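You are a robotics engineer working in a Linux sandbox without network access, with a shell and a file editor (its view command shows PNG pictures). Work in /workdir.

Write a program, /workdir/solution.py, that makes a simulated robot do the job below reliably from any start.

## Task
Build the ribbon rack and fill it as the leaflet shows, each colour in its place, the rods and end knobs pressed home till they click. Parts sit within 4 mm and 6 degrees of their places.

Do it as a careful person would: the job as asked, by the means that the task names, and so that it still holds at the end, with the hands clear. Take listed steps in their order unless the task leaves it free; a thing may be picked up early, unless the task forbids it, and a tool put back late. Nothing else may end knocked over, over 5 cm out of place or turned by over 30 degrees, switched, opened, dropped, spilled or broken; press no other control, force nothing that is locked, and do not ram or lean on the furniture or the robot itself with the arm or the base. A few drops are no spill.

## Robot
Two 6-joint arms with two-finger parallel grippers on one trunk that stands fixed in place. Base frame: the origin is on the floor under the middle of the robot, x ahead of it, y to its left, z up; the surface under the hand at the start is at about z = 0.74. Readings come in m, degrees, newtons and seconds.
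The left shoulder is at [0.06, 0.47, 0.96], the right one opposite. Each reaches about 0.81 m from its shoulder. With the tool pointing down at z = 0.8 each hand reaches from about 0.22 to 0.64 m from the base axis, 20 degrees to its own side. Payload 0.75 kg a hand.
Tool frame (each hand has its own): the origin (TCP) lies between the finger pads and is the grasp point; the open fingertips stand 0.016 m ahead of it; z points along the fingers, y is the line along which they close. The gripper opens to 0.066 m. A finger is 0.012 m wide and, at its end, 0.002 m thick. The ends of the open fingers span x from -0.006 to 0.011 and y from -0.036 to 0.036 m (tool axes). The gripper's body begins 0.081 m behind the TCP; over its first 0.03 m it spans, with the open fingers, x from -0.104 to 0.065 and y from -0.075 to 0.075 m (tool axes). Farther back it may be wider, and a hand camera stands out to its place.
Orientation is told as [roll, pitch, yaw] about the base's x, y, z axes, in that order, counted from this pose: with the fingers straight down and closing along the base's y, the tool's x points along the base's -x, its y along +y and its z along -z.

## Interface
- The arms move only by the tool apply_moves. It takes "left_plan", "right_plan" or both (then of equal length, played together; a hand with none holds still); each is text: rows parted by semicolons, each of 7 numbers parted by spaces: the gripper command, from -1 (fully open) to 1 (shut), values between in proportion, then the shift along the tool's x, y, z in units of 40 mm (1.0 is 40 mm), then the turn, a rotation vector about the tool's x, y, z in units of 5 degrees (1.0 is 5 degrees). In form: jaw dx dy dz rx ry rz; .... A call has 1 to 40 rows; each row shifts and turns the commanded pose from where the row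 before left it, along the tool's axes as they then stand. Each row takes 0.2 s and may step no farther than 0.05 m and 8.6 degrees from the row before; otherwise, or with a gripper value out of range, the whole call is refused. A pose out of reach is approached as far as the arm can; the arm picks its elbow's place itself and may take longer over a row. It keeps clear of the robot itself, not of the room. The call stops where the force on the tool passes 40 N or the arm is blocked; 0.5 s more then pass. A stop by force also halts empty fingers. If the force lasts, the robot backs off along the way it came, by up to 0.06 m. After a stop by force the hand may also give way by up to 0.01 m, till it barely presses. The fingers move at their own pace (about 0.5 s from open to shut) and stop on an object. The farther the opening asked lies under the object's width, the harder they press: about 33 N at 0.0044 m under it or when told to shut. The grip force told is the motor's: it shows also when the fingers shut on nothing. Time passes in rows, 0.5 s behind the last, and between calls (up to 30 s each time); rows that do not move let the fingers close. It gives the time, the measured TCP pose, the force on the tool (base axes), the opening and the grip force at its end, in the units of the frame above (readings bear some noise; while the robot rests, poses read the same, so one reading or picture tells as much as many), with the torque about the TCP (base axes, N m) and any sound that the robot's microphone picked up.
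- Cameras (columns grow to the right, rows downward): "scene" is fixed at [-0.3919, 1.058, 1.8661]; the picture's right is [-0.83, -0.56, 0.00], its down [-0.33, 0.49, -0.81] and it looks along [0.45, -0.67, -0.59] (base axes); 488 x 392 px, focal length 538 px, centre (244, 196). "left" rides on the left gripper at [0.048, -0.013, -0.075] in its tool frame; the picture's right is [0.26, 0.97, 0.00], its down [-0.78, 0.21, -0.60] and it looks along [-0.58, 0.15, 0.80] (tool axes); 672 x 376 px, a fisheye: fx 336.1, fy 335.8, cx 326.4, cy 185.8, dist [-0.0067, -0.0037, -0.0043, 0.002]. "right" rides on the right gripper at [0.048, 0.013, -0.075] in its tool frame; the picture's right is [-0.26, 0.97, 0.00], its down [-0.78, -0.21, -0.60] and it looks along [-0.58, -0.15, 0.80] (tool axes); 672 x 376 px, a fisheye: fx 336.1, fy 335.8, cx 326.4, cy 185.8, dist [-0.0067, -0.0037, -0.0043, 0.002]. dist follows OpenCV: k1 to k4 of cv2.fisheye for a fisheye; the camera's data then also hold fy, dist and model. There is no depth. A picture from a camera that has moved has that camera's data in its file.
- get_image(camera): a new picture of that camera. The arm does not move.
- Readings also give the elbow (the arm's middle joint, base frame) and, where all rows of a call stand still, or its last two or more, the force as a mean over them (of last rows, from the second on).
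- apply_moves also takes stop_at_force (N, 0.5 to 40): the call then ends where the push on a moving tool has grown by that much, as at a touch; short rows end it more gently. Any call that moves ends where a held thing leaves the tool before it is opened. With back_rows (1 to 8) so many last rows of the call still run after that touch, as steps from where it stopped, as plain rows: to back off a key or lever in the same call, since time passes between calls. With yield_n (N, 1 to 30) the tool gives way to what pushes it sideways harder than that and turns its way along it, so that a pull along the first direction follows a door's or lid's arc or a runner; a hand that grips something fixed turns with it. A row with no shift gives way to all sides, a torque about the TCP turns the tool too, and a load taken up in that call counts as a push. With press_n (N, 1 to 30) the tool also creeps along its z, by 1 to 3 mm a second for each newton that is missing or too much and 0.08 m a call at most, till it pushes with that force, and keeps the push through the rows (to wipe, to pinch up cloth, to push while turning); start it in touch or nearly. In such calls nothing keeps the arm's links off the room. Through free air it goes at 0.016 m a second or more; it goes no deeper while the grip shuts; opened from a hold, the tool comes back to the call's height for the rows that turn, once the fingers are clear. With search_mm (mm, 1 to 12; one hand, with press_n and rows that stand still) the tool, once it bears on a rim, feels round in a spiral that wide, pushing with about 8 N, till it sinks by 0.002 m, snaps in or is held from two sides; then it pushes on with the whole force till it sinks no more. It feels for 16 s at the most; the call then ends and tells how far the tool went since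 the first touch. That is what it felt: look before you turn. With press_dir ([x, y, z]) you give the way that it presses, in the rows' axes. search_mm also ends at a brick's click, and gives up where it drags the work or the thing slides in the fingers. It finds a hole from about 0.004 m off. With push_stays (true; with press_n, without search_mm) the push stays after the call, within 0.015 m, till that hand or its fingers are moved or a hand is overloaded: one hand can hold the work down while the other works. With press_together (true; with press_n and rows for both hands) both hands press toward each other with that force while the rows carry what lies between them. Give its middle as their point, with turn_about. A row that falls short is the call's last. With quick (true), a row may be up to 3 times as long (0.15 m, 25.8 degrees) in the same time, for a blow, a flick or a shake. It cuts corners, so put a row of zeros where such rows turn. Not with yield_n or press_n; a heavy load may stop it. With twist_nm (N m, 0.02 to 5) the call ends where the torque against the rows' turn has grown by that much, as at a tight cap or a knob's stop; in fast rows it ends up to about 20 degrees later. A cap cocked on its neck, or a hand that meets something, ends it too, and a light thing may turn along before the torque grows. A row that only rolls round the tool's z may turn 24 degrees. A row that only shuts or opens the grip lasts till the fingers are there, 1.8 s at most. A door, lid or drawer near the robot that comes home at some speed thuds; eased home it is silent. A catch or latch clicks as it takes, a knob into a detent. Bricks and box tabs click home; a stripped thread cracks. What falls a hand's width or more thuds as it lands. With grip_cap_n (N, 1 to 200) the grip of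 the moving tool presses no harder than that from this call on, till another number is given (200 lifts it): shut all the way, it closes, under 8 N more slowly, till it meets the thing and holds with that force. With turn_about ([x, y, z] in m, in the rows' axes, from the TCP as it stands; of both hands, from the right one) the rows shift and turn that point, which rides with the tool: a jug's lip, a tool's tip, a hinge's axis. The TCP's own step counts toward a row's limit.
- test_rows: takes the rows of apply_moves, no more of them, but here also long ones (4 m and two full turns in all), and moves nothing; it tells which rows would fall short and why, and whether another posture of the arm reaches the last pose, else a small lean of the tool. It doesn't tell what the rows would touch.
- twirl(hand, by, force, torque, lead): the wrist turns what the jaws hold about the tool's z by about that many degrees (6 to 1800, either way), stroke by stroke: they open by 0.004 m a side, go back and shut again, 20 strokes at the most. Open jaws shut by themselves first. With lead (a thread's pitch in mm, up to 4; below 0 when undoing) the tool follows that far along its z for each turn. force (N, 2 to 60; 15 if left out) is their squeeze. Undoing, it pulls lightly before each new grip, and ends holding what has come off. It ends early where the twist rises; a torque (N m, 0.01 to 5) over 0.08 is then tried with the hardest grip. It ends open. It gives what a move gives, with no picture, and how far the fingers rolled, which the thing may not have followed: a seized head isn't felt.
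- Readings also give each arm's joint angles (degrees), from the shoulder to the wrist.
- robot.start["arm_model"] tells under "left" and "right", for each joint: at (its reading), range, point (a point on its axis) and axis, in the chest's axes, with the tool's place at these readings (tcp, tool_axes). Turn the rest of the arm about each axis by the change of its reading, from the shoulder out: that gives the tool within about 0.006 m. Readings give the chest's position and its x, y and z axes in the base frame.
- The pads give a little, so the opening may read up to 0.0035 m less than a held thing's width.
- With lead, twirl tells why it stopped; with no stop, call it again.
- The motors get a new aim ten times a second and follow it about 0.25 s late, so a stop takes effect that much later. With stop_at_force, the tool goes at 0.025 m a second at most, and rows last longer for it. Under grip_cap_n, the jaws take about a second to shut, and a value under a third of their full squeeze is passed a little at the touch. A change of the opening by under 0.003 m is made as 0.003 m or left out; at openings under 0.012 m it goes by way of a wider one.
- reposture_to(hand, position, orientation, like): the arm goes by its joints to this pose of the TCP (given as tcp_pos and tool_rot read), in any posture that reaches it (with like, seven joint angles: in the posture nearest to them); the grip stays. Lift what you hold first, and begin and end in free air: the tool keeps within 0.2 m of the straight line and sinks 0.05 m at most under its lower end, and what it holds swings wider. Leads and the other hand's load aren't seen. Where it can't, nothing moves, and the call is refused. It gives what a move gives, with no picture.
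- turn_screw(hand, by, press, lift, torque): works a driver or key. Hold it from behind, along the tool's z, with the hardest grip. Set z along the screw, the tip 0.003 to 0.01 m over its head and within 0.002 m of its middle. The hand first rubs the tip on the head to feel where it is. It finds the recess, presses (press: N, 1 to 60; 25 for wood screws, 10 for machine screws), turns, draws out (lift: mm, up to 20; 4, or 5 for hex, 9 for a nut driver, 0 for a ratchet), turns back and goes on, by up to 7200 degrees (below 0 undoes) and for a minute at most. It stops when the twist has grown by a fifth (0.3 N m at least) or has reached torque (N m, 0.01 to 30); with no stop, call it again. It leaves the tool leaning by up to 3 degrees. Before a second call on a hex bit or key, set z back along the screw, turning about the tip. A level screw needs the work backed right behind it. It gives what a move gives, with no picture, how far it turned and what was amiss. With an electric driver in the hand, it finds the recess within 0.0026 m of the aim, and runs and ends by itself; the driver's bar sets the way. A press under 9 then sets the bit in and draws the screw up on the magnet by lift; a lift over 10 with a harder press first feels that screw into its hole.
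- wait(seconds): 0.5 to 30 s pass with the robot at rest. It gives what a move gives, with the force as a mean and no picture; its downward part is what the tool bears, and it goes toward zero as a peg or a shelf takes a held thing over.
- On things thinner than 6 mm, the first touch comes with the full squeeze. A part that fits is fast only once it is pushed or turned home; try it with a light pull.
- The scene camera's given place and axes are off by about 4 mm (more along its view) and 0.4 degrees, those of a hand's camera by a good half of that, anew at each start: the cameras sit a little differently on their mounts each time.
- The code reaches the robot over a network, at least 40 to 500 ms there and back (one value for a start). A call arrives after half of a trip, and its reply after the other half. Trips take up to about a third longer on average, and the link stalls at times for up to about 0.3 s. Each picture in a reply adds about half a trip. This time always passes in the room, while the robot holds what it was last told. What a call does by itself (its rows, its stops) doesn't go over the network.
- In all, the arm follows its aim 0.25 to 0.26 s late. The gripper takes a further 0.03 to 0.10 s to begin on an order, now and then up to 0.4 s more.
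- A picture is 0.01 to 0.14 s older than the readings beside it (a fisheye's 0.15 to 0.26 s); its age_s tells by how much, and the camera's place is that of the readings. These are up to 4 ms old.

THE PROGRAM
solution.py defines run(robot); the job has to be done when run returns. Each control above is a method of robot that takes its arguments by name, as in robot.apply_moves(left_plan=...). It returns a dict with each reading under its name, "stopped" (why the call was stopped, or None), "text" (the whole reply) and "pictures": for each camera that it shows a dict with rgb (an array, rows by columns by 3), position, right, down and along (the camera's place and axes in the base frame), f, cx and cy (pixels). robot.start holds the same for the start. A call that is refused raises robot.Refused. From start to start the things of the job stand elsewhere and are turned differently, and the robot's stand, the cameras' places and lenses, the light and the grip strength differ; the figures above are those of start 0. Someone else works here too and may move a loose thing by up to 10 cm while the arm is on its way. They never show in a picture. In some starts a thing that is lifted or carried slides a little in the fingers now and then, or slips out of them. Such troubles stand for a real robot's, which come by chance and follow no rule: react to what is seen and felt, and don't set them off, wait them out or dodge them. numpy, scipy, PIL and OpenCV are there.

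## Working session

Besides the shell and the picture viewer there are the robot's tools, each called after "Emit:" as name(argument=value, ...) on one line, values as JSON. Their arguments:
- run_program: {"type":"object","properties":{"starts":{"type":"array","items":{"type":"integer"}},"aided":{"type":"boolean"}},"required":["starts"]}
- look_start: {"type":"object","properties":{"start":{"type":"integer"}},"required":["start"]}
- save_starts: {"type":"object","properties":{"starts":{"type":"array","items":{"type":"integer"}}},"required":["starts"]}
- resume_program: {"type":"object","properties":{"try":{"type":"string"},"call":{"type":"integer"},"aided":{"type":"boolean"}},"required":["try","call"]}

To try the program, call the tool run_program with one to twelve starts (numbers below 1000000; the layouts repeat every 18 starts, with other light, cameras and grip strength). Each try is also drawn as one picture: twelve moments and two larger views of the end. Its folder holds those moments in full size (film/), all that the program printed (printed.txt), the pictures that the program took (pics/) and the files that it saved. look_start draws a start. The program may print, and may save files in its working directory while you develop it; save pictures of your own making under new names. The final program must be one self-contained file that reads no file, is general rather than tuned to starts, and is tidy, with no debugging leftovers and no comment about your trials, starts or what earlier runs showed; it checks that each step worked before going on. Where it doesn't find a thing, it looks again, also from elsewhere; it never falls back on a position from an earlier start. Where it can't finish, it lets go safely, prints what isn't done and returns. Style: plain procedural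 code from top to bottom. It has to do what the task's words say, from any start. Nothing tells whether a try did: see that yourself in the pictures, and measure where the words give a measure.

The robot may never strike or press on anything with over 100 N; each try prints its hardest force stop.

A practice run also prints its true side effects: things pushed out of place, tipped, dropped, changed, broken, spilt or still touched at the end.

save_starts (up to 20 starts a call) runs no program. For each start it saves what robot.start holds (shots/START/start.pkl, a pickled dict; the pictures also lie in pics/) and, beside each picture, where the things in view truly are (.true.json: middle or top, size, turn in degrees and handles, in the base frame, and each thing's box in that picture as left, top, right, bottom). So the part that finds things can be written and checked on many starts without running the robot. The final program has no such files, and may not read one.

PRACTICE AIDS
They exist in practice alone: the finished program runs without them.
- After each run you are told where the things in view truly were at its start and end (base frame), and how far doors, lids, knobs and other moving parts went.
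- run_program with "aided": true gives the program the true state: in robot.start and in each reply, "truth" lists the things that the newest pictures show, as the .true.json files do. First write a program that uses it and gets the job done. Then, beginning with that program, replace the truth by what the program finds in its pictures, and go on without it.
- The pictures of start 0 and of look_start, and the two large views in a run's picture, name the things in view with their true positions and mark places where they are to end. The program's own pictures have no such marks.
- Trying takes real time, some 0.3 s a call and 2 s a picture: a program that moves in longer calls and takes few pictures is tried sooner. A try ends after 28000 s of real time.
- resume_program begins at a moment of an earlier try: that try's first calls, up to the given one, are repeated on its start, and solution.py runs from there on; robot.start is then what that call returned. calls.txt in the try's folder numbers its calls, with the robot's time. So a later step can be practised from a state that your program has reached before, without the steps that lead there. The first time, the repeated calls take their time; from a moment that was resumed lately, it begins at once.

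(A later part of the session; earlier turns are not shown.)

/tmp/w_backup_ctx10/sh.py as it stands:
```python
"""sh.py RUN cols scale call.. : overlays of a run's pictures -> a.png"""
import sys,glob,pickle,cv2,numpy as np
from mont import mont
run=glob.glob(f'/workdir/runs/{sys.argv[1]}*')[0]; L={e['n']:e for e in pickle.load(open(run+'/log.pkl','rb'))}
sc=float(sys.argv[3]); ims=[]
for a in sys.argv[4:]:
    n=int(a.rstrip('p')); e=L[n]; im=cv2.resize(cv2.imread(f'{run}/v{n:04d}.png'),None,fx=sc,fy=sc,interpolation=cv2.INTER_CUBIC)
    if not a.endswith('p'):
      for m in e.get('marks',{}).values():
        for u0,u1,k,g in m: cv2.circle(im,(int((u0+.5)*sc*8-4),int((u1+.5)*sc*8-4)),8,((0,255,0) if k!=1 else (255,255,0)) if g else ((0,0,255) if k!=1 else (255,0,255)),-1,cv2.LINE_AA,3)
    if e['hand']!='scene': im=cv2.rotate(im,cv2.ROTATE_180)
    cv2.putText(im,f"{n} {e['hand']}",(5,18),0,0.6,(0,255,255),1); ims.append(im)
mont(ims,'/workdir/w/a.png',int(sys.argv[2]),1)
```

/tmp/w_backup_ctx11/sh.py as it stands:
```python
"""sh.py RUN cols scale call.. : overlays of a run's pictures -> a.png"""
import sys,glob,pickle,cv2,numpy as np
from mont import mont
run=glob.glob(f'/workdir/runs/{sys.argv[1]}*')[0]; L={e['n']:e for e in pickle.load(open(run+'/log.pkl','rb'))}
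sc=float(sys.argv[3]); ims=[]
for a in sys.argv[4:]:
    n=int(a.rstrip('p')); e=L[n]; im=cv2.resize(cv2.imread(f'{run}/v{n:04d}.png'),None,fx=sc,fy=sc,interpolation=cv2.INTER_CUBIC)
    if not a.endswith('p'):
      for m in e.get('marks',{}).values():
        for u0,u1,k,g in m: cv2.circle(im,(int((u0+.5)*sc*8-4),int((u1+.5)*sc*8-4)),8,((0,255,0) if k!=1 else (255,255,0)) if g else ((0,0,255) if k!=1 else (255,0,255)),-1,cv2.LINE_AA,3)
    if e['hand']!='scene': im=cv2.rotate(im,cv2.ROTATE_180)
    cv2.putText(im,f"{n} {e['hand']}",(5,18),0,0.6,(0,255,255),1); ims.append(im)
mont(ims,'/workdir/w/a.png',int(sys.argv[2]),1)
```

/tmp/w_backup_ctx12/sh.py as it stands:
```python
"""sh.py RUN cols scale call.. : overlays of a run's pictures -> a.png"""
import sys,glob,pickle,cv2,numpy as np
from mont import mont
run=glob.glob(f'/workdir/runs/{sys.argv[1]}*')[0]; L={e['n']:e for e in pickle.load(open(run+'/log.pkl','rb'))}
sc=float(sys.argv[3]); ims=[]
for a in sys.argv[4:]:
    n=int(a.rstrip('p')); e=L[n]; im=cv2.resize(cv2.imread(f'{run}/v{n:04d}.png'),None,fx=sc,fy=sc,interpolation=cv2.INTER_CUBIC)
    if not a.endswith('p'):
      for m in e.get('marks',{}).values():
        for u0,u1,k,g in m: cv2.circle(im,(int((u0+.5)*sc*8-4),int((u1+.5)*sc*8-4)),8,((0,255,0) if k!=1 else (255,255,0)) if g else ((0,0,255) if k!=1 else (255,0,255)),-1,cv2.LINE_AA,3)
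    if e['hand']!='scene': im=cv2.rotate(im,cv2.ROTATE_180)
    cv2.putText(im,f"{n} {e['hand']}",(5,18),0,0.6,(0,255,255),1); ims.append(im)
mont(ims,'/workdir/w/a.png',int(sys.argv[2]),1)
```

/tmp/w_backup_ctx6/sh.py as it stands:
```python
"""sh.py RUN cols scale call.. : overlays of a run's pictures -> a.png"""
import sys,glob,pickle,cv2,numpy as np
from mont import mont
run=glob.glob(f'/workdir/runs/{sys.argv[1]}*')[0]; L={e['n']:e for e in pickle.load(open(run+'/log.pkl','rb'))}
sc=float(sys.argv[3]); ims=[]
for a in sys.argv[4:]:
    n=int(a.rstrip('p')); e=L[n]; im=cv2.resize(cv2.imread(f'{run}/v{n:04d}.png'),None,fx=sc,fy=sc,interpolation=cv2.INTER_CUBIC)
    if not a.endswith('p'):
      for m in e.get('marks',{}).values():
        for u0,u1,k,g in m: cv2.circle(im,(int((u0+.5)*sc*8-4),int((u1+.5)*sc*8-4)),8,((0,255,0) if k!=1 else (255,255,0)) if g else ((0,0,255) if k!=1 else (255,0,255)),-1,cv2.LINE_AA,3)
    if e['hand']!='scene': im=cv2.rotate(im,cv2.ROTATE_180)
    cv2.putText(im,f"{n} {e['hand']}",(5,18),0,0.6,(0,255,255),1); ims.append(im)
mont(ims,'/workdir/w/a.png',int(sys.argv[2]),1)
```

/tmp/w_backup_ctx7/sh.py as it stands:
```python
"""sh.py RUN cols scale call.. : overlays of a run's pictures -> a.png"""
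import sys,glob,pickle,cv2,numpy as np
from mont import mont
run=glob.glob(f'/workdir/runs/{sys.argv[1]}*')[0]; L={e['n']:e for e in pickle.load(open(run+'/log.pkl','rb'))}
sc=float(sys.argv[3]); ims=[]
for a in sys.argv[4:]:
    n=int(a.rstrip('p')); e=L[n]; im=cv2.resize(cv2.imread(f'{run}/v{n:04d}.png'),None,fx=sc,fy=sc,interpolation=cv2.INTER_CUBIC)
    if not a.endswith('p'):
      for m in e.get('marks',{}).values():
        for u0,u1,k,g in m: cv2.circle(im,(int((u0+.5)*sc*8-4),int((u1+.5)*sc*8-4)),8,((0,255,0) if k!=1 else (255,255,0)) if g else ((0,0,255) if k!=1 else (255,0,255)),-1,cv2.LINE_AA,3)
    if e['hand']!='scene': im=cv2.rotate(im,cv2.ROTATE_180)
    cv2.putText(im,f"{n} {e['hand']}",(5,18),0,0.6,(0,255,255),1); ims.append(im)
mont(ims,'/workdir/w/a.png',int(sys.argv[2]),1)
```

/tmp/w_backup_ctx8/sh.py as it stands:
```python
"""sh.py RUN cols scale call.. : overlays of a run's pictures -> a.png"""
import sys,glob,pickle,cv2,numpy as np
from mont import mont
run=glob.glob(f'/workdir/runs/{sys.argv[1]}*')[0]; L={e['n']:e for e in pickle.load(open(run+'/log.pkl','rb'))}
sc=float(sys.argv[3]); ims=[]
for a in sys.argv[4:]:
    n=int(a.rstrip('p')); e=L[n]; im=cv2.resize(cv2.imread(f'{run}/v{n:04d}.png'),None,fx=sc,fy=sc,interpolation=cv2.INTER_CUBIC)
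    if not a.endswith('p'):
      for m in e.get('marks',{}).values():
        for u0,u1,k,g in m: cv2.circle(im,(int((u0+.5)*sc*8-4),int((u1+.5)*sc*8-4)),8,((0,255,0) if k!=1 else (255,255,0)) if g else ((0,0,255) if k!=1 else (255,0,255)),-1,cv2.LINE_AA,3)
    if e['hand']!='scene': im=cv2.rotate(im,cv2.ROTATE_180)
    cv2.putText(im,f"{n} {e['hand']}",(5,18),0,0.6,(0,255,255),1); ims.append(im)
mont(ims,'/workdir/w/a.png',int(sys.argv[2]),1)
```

```bash
cd /workdir && f=runs/033_start301/log.txt; a=$(grep -n "step right spool 9" $f | head -1 | cut -d: -f1); tail -n +$a $f | sed -n 1,58p | cut -c1-200
```

```text
step right spool 9 merit 0.55 G [   0.    0.    6. -115.  115.   22.] q [ 17.  54.  61.  24.  60. -82.]
  #283 r t467 n30 at [ 586. -256.  843.] err [-0.5 -0.7  2.2  0.1 -0.1  0. ] F [1.3, 0.1, 2.6] gap 65.2 g 0.0
  #284 r see mat:14/1.00 tray:54/0.98 base:62/0.92 up:42/0.98 rod3:33/0.91 s1:17/0.71 s5:72/0.86 s9:101/0.85 s10:22/0.95
  #285 r t469 n3 at [ 586. -238.  803.] err [-0.   1.3 -0.1 -0.1  0.   0.2] F [-7.4, -3.3, 1.3] gap 65.2 g 0.1
  #286 r see mat:11/1.00 tray:53/1.00 base:25/0.96 up:24/1.00 rod3:14/1.00 s5:81/0.88 s9:128/0.87 s10:26/1.00
  #287 r t471 n3 at [ 586. -231.  780.] err [-0.2 -0.   0.  -0.   0.   0. ] F [-7.3, -2.4, 2.2] gap 65.2 g 0.2
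  #288 r t472 n0 at [ 587. -230.  780.] err  F [-1.3, -1.4, 4.6] gap 54.3 g 32.8
  #289 r t474 n4 at [ 587. -229.  819.] err [ 0.3  0.9 -0.8  0.   0.1  0.1] F [1.1, 1.0, -2.9] gap 54.3 g 32.5
== held spool 9 call 289
  #290 r t478 n11 at [ 353. -118.  817.] err [-0.5  0.3 -0.2 -0.1  0.  -0.1] F [1.1, 1.0, 1.7] gap 54.3 g 33.0
  #291 r see tray:19/0.84 base:111/0.97 up:43/0.93 rod1:5/0.75 rod2:31/0.98 s2:74/0.80 s6:19/0.58 s9:106/0.96 s11:35/0.86
  #292 r t480 n3 at [355. -93. 815.] err [-1.4 -1.3 -0.9 -0.   0.3  0. ] F [-3.6, -3.8, 1.1] gap 54.3 g 32.8
  #293 r see f1:66/0.85 base:104/1.00 up:42/0.95 rod2:35/0.93 s2:58/0.90 s6:39/0.72 s9:106/0.94 s11:38/0.89
   lined up spool 9 [0. 0. 0.] [-2.  -0.9 -0.6 -0.1  0.2  0.1] hold [   2.9   -0.1    6.1  112.9 -109.   -12.1]
  #294 r t483 n9 at [360. -68. 816.] err [ 0.7  0.2 -0.   0.1  0.   0. ] F [-3.7, -5.0, 0.6] gap 54.3 g 32.8
  #295 r see f1:66/0.79 base:72/1.00 up:42/1.00 rod1:0/0.00 rod2:21/0.94 s2:43/0.91 s6:40/0.70 s9:106/0.97 s11:37/0.92
   entered spool 9 8 8.3 [  0.5 -29.4  -0.2  -0.1   0.1   0.1]
  #296 r t485 n4 at [362. -39. 817.] err [-0.9 -1.   0.2 -0.1  0.  -0.1] F [-3.4, -4.9, 0.9] gap 54.3 g 33.2
   seated spool 9 [-0.8 -1.1  0.2 -0.1  0.  -0.1]
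  #297 r t487 n0 at [362. -39. 817.] err  F [-0.3, 1.4, 0.0] gap 65.2 g 0.0
  #298 r t489 n4 at [351. -57. 861.] err [-0.1  0.3 -1.   0.3  0.1  0.1] F [3.4, 5.2, -2.8] gap 65.2 g 0.0
  #299 r see mat:12/1.00 base:97/0.99 bar:20/1.00 up:74/0.86 rod1:36/0.96 rod2:34/0.96 knob1:9/1.00 s2:44/0.82 s6:37/0.86 s9:96/0.78 s11:39/0.97
   placed spool 9 96/0.78 [-0.2 -2.4 -1.9 -0.4 -0.   0.7] base [421.9 -37.9 768.1   0.   -0.1  -6.6]
== done spool 9 call 299
step right spool 8 merit 0.96 G [   0.    2.    1. -121.  121.   13.] q [  5.  32. 102.  17.  45. -96.]
  #300 r t495 n15 at [ 482. -408.  842.] err [-0.6 -0.6  2.9  0.  -0.2 -0.3] F [1.6, -0.7, 2.6] gap 65.2 g 0.1
  #301 r see mat:9/1.00 tray:91/0.96 base:41/0.88 up:26/0.85 rod2:14/0.86 s1:13/1.00 s2:11/0.64 s3:12/0.83 s4:78/0.91 s5:64/0.81 s6:11/0.27 s7:68/0.87 s8:97/0.98 s9:18/0.89 s10:44/0.95 s11:12/0.42 s12
  #302 r t497 n3 at [ 484. -399.  799.] err [ 0.9 -0.1 -0.1 -0.2  0.1  0. ] F [0.5, -0.4, 2.1] gap 65.2 g 0.2
  #303 r see tray:112/0.98 base:23/0.61 up:12/0.83 s1:13/1.00 s2:6/0.67 s4:73/1.00 s5:53/0.98 s6:4/0.25 s7:82/0.83 s8:124/0.95 s9:10/0.80 s10:36/0.92 s11:6/0.33 s12:60/1.00
  #304 r t500 n3 at [ 483. -394.  775.] err [ 0.1 -0.4 -0.1  0.1  0.2  0.1] F [0.5, 0.1, 1.9] gap 65.2 g 0.1
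  #305 r t501 n0 at [ 483. -394.  775.] err  F [1.2, -1.3, 10.3] gap 53.8 g 32.9
  #306 r t503 n4 at [ 484. -393.  813.] err [ 0.1  0.4 -1.8  0.1  0.4  0.2] F [0.3, -0.7, -4.0] gap 53.8 g 33.3
== held spool 8 call 306
  #307 r t510 n30 at [ 355. -123.  809.] err [ 0.8 -0.7 -1.2  0.3 -0.   0.2] F [0.7, 1.2, 1.6] gap 53.8 g 32.9
  #308 r see tray:68/0.97 base:117/0.98 s1:30/0.83 s3:42/0.83 s4:22/1.00 s8:103/0.85
  #309 r t512 n3 at [357. -97. 808.] err [-0.  -1.8 -2.7  0.1  0.2 -0.2] F [-3.5, -5.8, -0.2] gap 53.8 g 32.7
  #310 r see f1:63/0.70 tray:58/0.91 base:100/0.95 rod1:33/0.90 s1:32/0.78 s3:42/0.76 s4:24/1.00 s8:95/0.80 s9:22/1.00
  #311 r t514 n1 at [358. -95. 810.] err [ 0.9 -0.1 -1.1  0.1  0.   0. ] F [-4.7, -6.0, 0.7] gap 53.8 g 33.1
  #312 r see f1:63/0.63 tray:57/0.95 base:101/0.99 rod1:35/0.95 s1:34/0.76 s3:42/0.76 s4:24/1.00 s8:90/0.77 s9:26/1.00
   lined up spool 8 [0. 0. 0.] [ 0.4  0.2 -1.3  0.3  0.   0.1] hold [   2.7   -0.     1.  -117.2 -114.7    2.9]
  #313 r t518 n9 at [360. -71. 812.] err [-0.  -0.6  0.5 -0.1  0.2 -0.2] F [-4.1, -8.5, 0.8] gap 53.8 g 33.2
  #314 r see f1:66/0.42 tray:53/0.49 base:91/0.78 rod2:19/0.95 s1:48/0.88 s2:34/0.97 s3:37/0.78 s4:22/1.00 s8:32/0.75 s9:3/0.33 s11:8/0.12
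   entered spool 8 8 23.4 [-0.1  3.7  0.  -4.1 -0.   0.4]
  #315 r t524 n2 at [359. -72. 809.] err [-0.4  1.7 -1.7  0.1  0.2 -0.3] F [3.9, 7.4, -2.5] gap 53.8 g 33.2
   seated spool 8 [-0.5  1.6 -1.7  0.   0.2 -0.3]
  #316 r t526 n0 at [359. -72. 810.] err  F [-0.1, -1.1, 0.4] gap 64.7 g 0.1
  #317 r t527 n4 at [351. -63. 858.] err [-1.1  0.8 -0.2  0.2  0.2 -0.1] F [0.0, -0.2, -3.7] gap 64.7 g 0.1
  #318 r see tray:85/0.99 base:111/0.99 rod2:32/1.00 s1:55/0.84 s2:21/1.00 s3:52/0.77 s4:16/1.00 s8:37/0.76 s9:37/0.86
   placed spool 8 37/0.76 [-0.   0.3 -1.8  0.4 -0.   0. ] base [421.7 -38.5 768.1   0.   -0.1  -6.6]
== done spool 8 call 318
step right spool 3 merit 0.85 G [ -0.  -0.   6. 115. 115. -22.] q [ 32.  29. 111. -22.  55. 139.]
  #319 r t533 n11 at [ 390. -315.  841.] err [ 2.8 -1.5  0.3  0.3  0.1 -0. ] F [0.2, 0.7, 2.3] gap 64.7 g 0.0
  #320 r see tray:62/1.00 s3:101/0.94 s4:56/0.91 s7:73/0.89 s12:35/0.91
  #321 r t535 n3 at [ 386. -329.  803.] err [-0.5  0.   0.4  0.1  0.1  0.1] F [0.5, 1.7, 2.1] gap 64.7 g 0.1
  #322 r see tray:67/0.99 s3:128/0.91 s4:66/0.83 s7:78/0.90 s12:5/1.00
  #323 r t537 n3 at [ 385. -338.  781.] err [-1.2  0.1  0.6  0.2 -0.   0.1] F [1.7, 0.4, 2.3] gap 64.7 g 0.0
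  #324 r t538 n0 at [ 386. -339.  781.] err  F [0.2, -0.6, 7.1] gap 54.3 g 33.3
  #325 r t540 n4 at [ 384. -339.  819.] err [-1.2 -0.5 -1.7 -0.1  0.4 -0.1] F [0.5, -0.4, -4.3] gap 54.3 g 32.6
```

```bash
cd /workdir/w && python3 sh.py 033_start301 2 1.3 308 312 314 318 327 329; sed -n '/== held spool 3 call 325/,/TROUBLE/p' ../runs/033_start301/log.txt | cut -c1-200 | head -20
```

```text
== held spool 3 call 325
  #326 r t548 n30 at [ 425. -112.  848.] err [-0.6 -2.  -2.5  0.  -0.2 -0.1] F [2.0, 0.2, 2.5] gap 54.3 g 33.5
  #327 r see base:50/0.98 up:73/0.96 rod2:43/1.00 rod3:28/0.92 s3:106/0.89 s8:18/0.00
  #328 r t550 n3 at [428. -85. 849.] err [-0.9 -1.8 -1.2 -0.1  0.1  0. ] F [-4.5, -5.7, 1.1] gap 54.3 g 32.9
  #329 r see base:41/0.93 up:51/0.96 rod1:12/0.52 rod2:37/0.97 rod3:21/0.89 s3:106/0.93 s8:57/0.14
   lined up spool 3 [0. 0. 0.] [-1.2 -1.5 -0.9 -0.2  0.1 -0. ] hold [   3.     0.     5.8  110.6 -103.    -1.3]
  #330 r t554 n9 at [432. -59. 849.] err [ 0.2 -0.  -0.7 -0.1  0.2 -0.1] F [-3.4, -4.5, 0.5] gap 54.3 g 32.7
  #331 r see base:30/1.00 up:69/1.00 rod2:28/0.28 rod3:4/0.50 s2:2/0.50 s3:96/0.92 s8:28/0.71 s9:13/0.62
   entered spool 3 8 24.7 [ -0.8 -48.7  -1.4   0.3   0.2  -0.3]
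  #332 r t559 n7 at [439.  -9. 852.] err [ 0.5  1.  -0.   0.1 -0.3 -0.3] F [-4.2, -6.1, 0.6] gap 54.3 g 33.0
   seated spool 3 [ 0.4  1.  -0.   0.1 -0.3 -0.3]
  #333 r t561 n0 at [439.  -9. 852.] err  F [-0.3, -0.2, 0.3] gap 65.2 g 0.1
  #334 r t563 n4 at [421. -25. 896.] err [ 0.3  1.   1.   0.2 -0.1 -0. ] F [5.2, 5.0, -1.7] gap 65.2 g 0.1
  #335 r see mat:25/1.00 base:74/0.80 bar:26/0.88 up:108/0.98 rod2:41/0.84 rod3:49/0.96 knob1:14/1.00 knob2:13/1.00 s2:34/1.00 s3:91/0.02 s6:6/0.67 s9:12/1.00 s11:35/1.00
   placed spool 3 91/0.02 [ 0.   0.  -1.8  0.   0.   0. ] base [421.7 -38.2 768.1   0.   -0.1  -6.7]
TROUBLE spool 3 the spool 3 is not seen in its place
```

View /workdir/w/a.png

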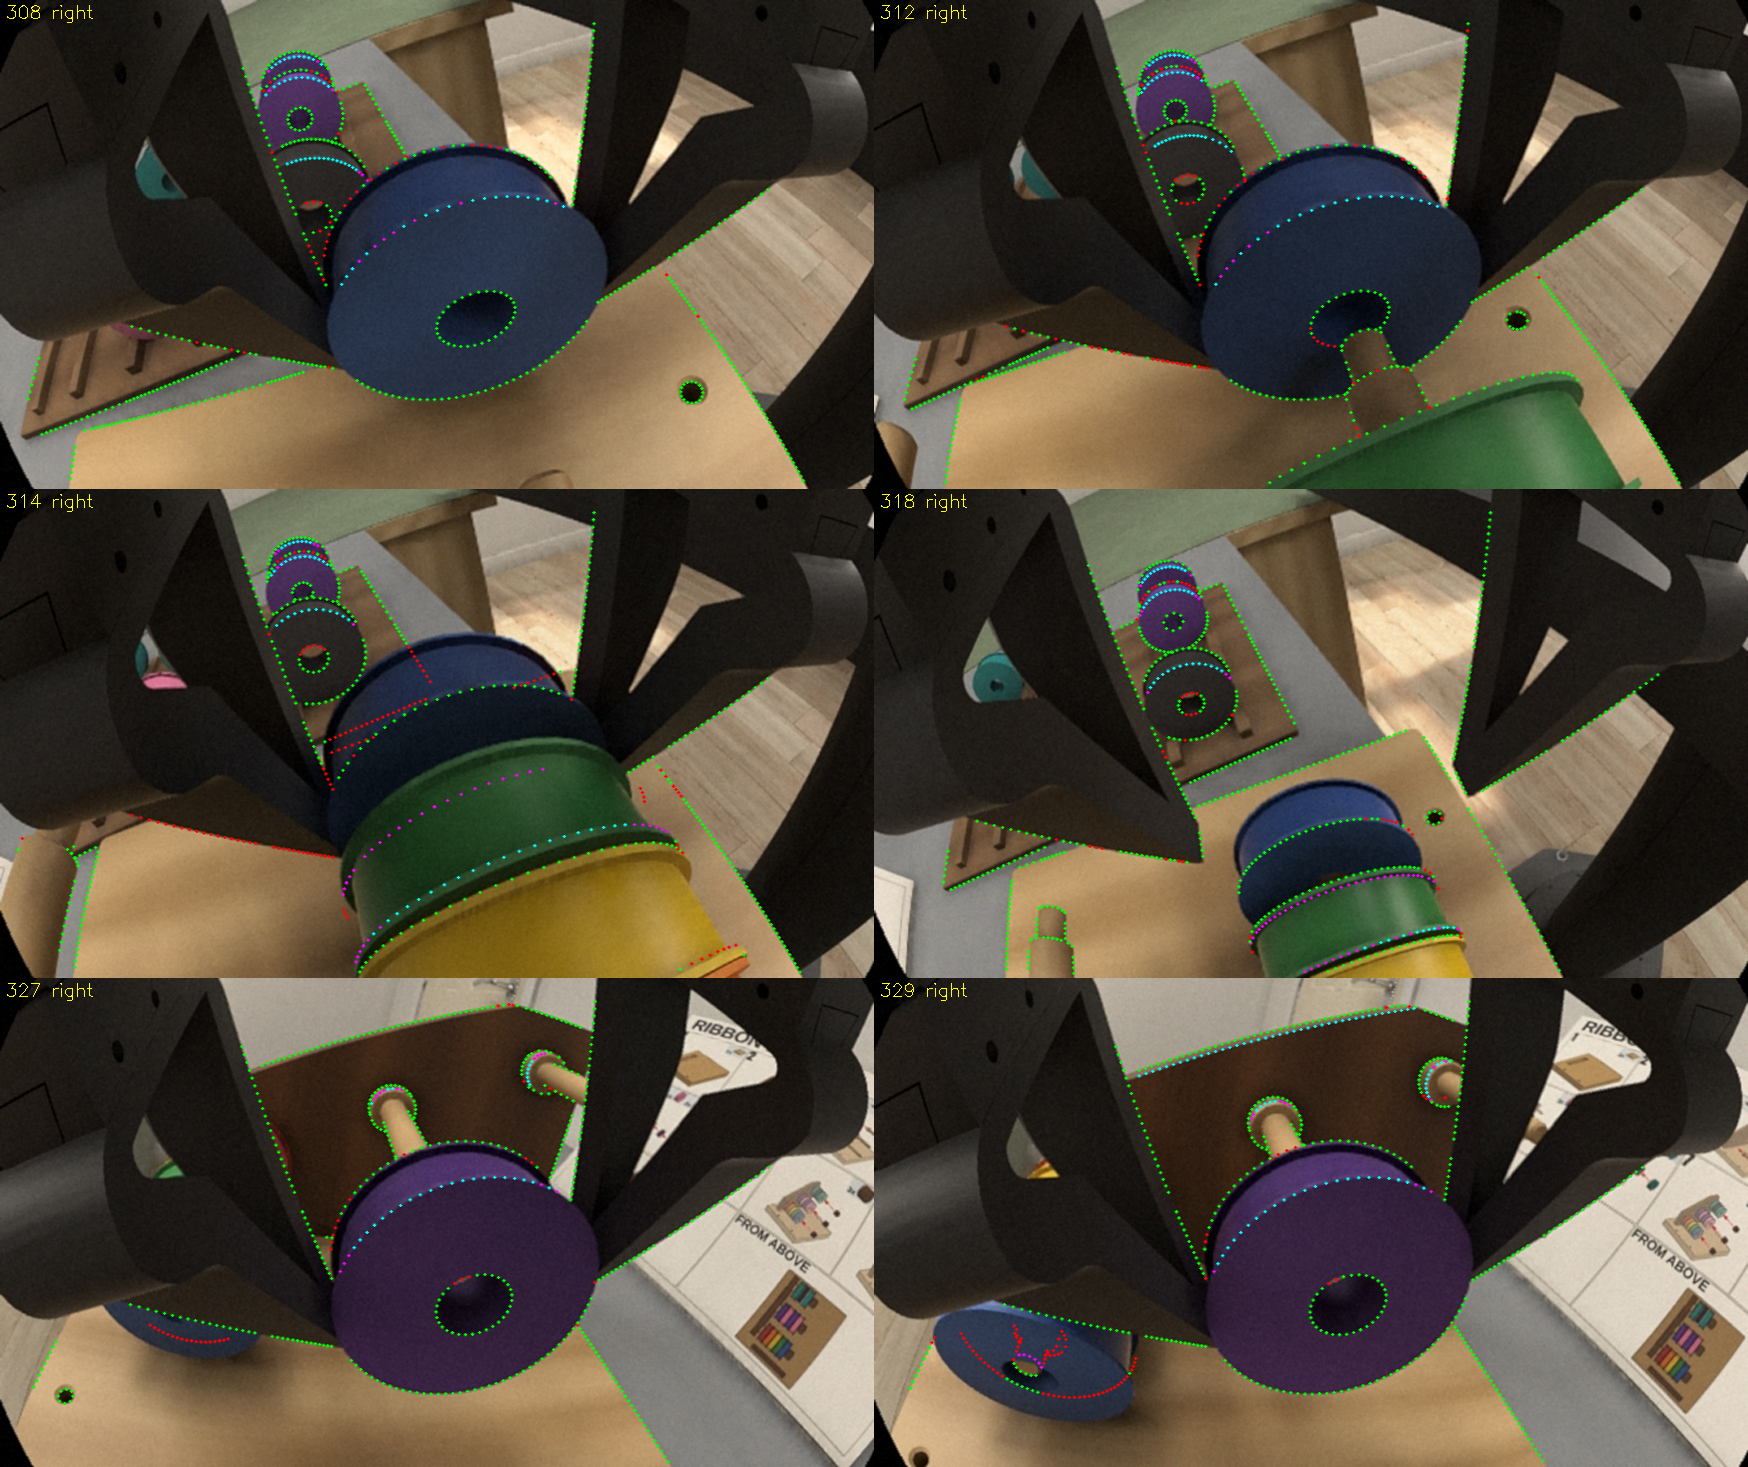

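```bash
cd /workdir/w && sed -n '/^def support/,$p' p3_filter.py
```

```text
def support(marks, kinds=(OUTLINE, HOLLOW, FAINT)):
    """How many edge points of these kinds should show, and which share of them was found."""
    marks = marks[np.isin(marks[:, 2], kinds)]
    count = np.where((marks[:, 2] == FAINT) & (marks[:, 3] == 0), 0.35, 1).sum()
    return count, marks[:, 3].sum() / max(1, count)


def agreement(marks, name):
    """For a thing and all that rides on it: edge points found less those missed, and the share found."""
    points, share = support(np.vstack([NO_MARKS] + [rows for other, rows in marks.items() if riding(other, name)]))
    return points * (2 * share - 1), share if points >= 12 else 1


def pixel_doubts(view, names):
    """For each thing of which the picture should show enough: by how many pixels its edges may be off."""
    eye, edges = view["hand"] + " eye", visible_edges(view, names)
    slopes = edge_slopes(view, edges, [on(eye, name) for name in names])[1]
    own = [slopes[edges["thing"] == k] for k in range(len(names))]
    return {name: np.sqrt(((rows @ doubt(name, eye)) * rows).sum(1).mean())
            for name, rows in zip(names, own) if len(rows) >= 6}


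def fit(view, sought=()):
    """Corrects the filter by a picture, beginning with the sought things and those whose places in it are best
    known, each with all that rides on it. Things whose edges aren't where they should be are left out."""
    hand, view["marks"] = view["hand"], {}
    unseen = (OTHER[hand], hand) if arms[hand]["gap"] < 8 * MM else OTHER[hand]
    left = [name for name, thing in things.items() if thing["shape"] and len(thing["shape"]["edges"])
            and not lost(name) and not name.startswith(unseen)]
    for first in (True, False):
        doubts = pixel_doubts(view, left) if left else {}
        least = min([value for name, value in doubts.items() if things[name]["parent"] != hand], default=0)
        limit = np.clip(1.25 * least, 5, 12) if first and not sought else 5
        roots = {root(name) for name, value in doubts.items() if value < limit}
        names = [name for name in doubts if root(name) in roots or any(riding(name, one) for one in sought)]
        left = [name for name in doubts if name not in names]
        start = snapshot()
        while names:
            cov, marks = settle(view, names)
            view["marks"].update(marks)
            poor = [name for name in names if support(marks[name])[1] < (0.5 if doubts[name] < 3 else 0.65)
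                    or root(name) not in sought and agreement(marks, root(name))[1] < 0.6]
            if not poor:
                world["cov"] = cov
                break
            correct(start, np.zeros(len(cov)))
            names = [name for name in names if name not in poor]


def plane_pixels(view, points):
    """Pixels of points of the room, and whether the picture shows them past the fingers."""
    local = apply(inverse(where(view["hand"] + " eye")), points)
    pixels = project(view["lens"], local)
    return pixels, in_frame(view, pixels) & (local[..., 2] > 0) & (sample(view["fingers"], pixels) < 0.5)


def make_view(hand, picture):
    """Takes in a hand's picture with the reading that comes with it."""
    axes = np.column_stack([picture["right"], picture["down"], picture["along"]])
    u, _, v = np.linalg.svd(axes)
    note_pose(hand, pose(u @ v, picture["position"]) @ inverse(READ_MOUNT[hand]))
    view = {"hand": hand, "marks": {}, "lens": {key: picture[key] for key in ("f", "fy", "cx", "cy", "dist")},
            "image": cv2.GaussianBlur(picture["rgb"].astype(np.float32), (0, 0), 0.6)}
    fingers = [f"{hand} finger {side}" for side in (-1, 1)]
    view["fingers"] = paint(view, fingers, 5 if hand in world["white"] else 16)
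    xs, ys = np.meshgrid(np.arange(0.3, 0.66, 0.008), np.arange(-0.6, 0.55, 0.008))
    pixels, shown = plane_pixels(view, np.column_stack([xs.ravel(), ys.ravel(), np.full(xs.size, TABLE)]))
    tints = tint(sample(view["image"], pixels[shown]))
    tints = tints[(tints[:, 2] > np.log(55)) & (tints[:, 2] < np.log(215))]
    white = world["white"].get(hand, np.array([0, 0.03, np.log(130)]))
    for window in (0.06, 0.04) if hand in world["white"] else (0.22, 0.12, 0.06):
        grey = tints[np.linalg.norm(tints[:, :2] - white[:2], axis=1) < window]
        if len(grey) > 150:
            white = np.median(grey, axis=0)
    world["white"].setdefault(hand, white)
    view["white"] = white.astype(np.float32)
    return view
```

```bash
cd /workdir/w && sed -n '/^# -* edges/,/^def support/p' p3_filter.py | head -330; grep -n "^# ---" p3_filter.py
```

```text
3:# ---------------------------------------------------------------- the filter
197:# ---------------------------------------------------------------- pictures
```

```bash
cd /workdir/w; ls; wc -l p*.py; ls ../runs | tail -15
```

```text
a.png
a1.png
b.png
ba.py
ba7.pkl
build.py
c.png
cal1.py
cal2.py
cal3.py
crop.py
dev.py
e1.py
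e2.py
e3.py
e4.py
ed.py
fing.py
full.py
geo.py
h1.pkl
h2.pkl
harness.py
j.py
j2.py
k.py
k2.py
k3.py
kin.py
lay.py
mont.py
mounts.pkl
o2.txt
off.py
ov.py
p1_geom.py
p2_shapes.py
p3_filter.py
p4_find.py
p5_move.py
p6_plan.py
p7_grasp.py
p8_job.py
p9_main.py
plot.py
sh.py
show.py
t1.py
t10.py
t11.py
t12.py
t13.py
t14.py
t15.py
t16.py
t17.py
t18.py
t19.py
t2.py
t20.py
t21.py
t22.py
t23.py
t24.py
t25.py
t26.py
t3.py
t30.py
t31.py
t32.py
t33.py
t34.py
t35.py
t36.py
t37.py
t38.py
t39.py
t4.py
t40.py
t41.py
t42.py
t43.py
t44.py
t45.py
t46.py
t47.py
t48.py
t49.py
t5.py
t50.py
t51.py
t52.py
t6.py
t7.py
t8.py
t9.py
tints.pkl
tx.py
vis0.py
w0.pkl
w1.pkl
x1.py
x10.py
x11.py
x12.py
x13.py
x14.py
x2.py
x3.py
x4.py
x5.py
x6.py
x7.py
x8.py
x9.py
z.py
z2.py
   148 p1_geom.py
   194 p2_shapes.py
   529 p3_filter.py
   323 p4_find.py
   205 p5_move.py
   166 p6_plan.py
   186 p7_grasp.py
   248 p8_job.py
   436 p9_main.py
    13 plot.py
  2448 total
030_start303
031_start292
032_start292
033_start298
033_start299
033_start300
033_start301
033_start302
033_start304
033_start305
033_start308
033_start309
033_start310
033_start311
033_start314
```

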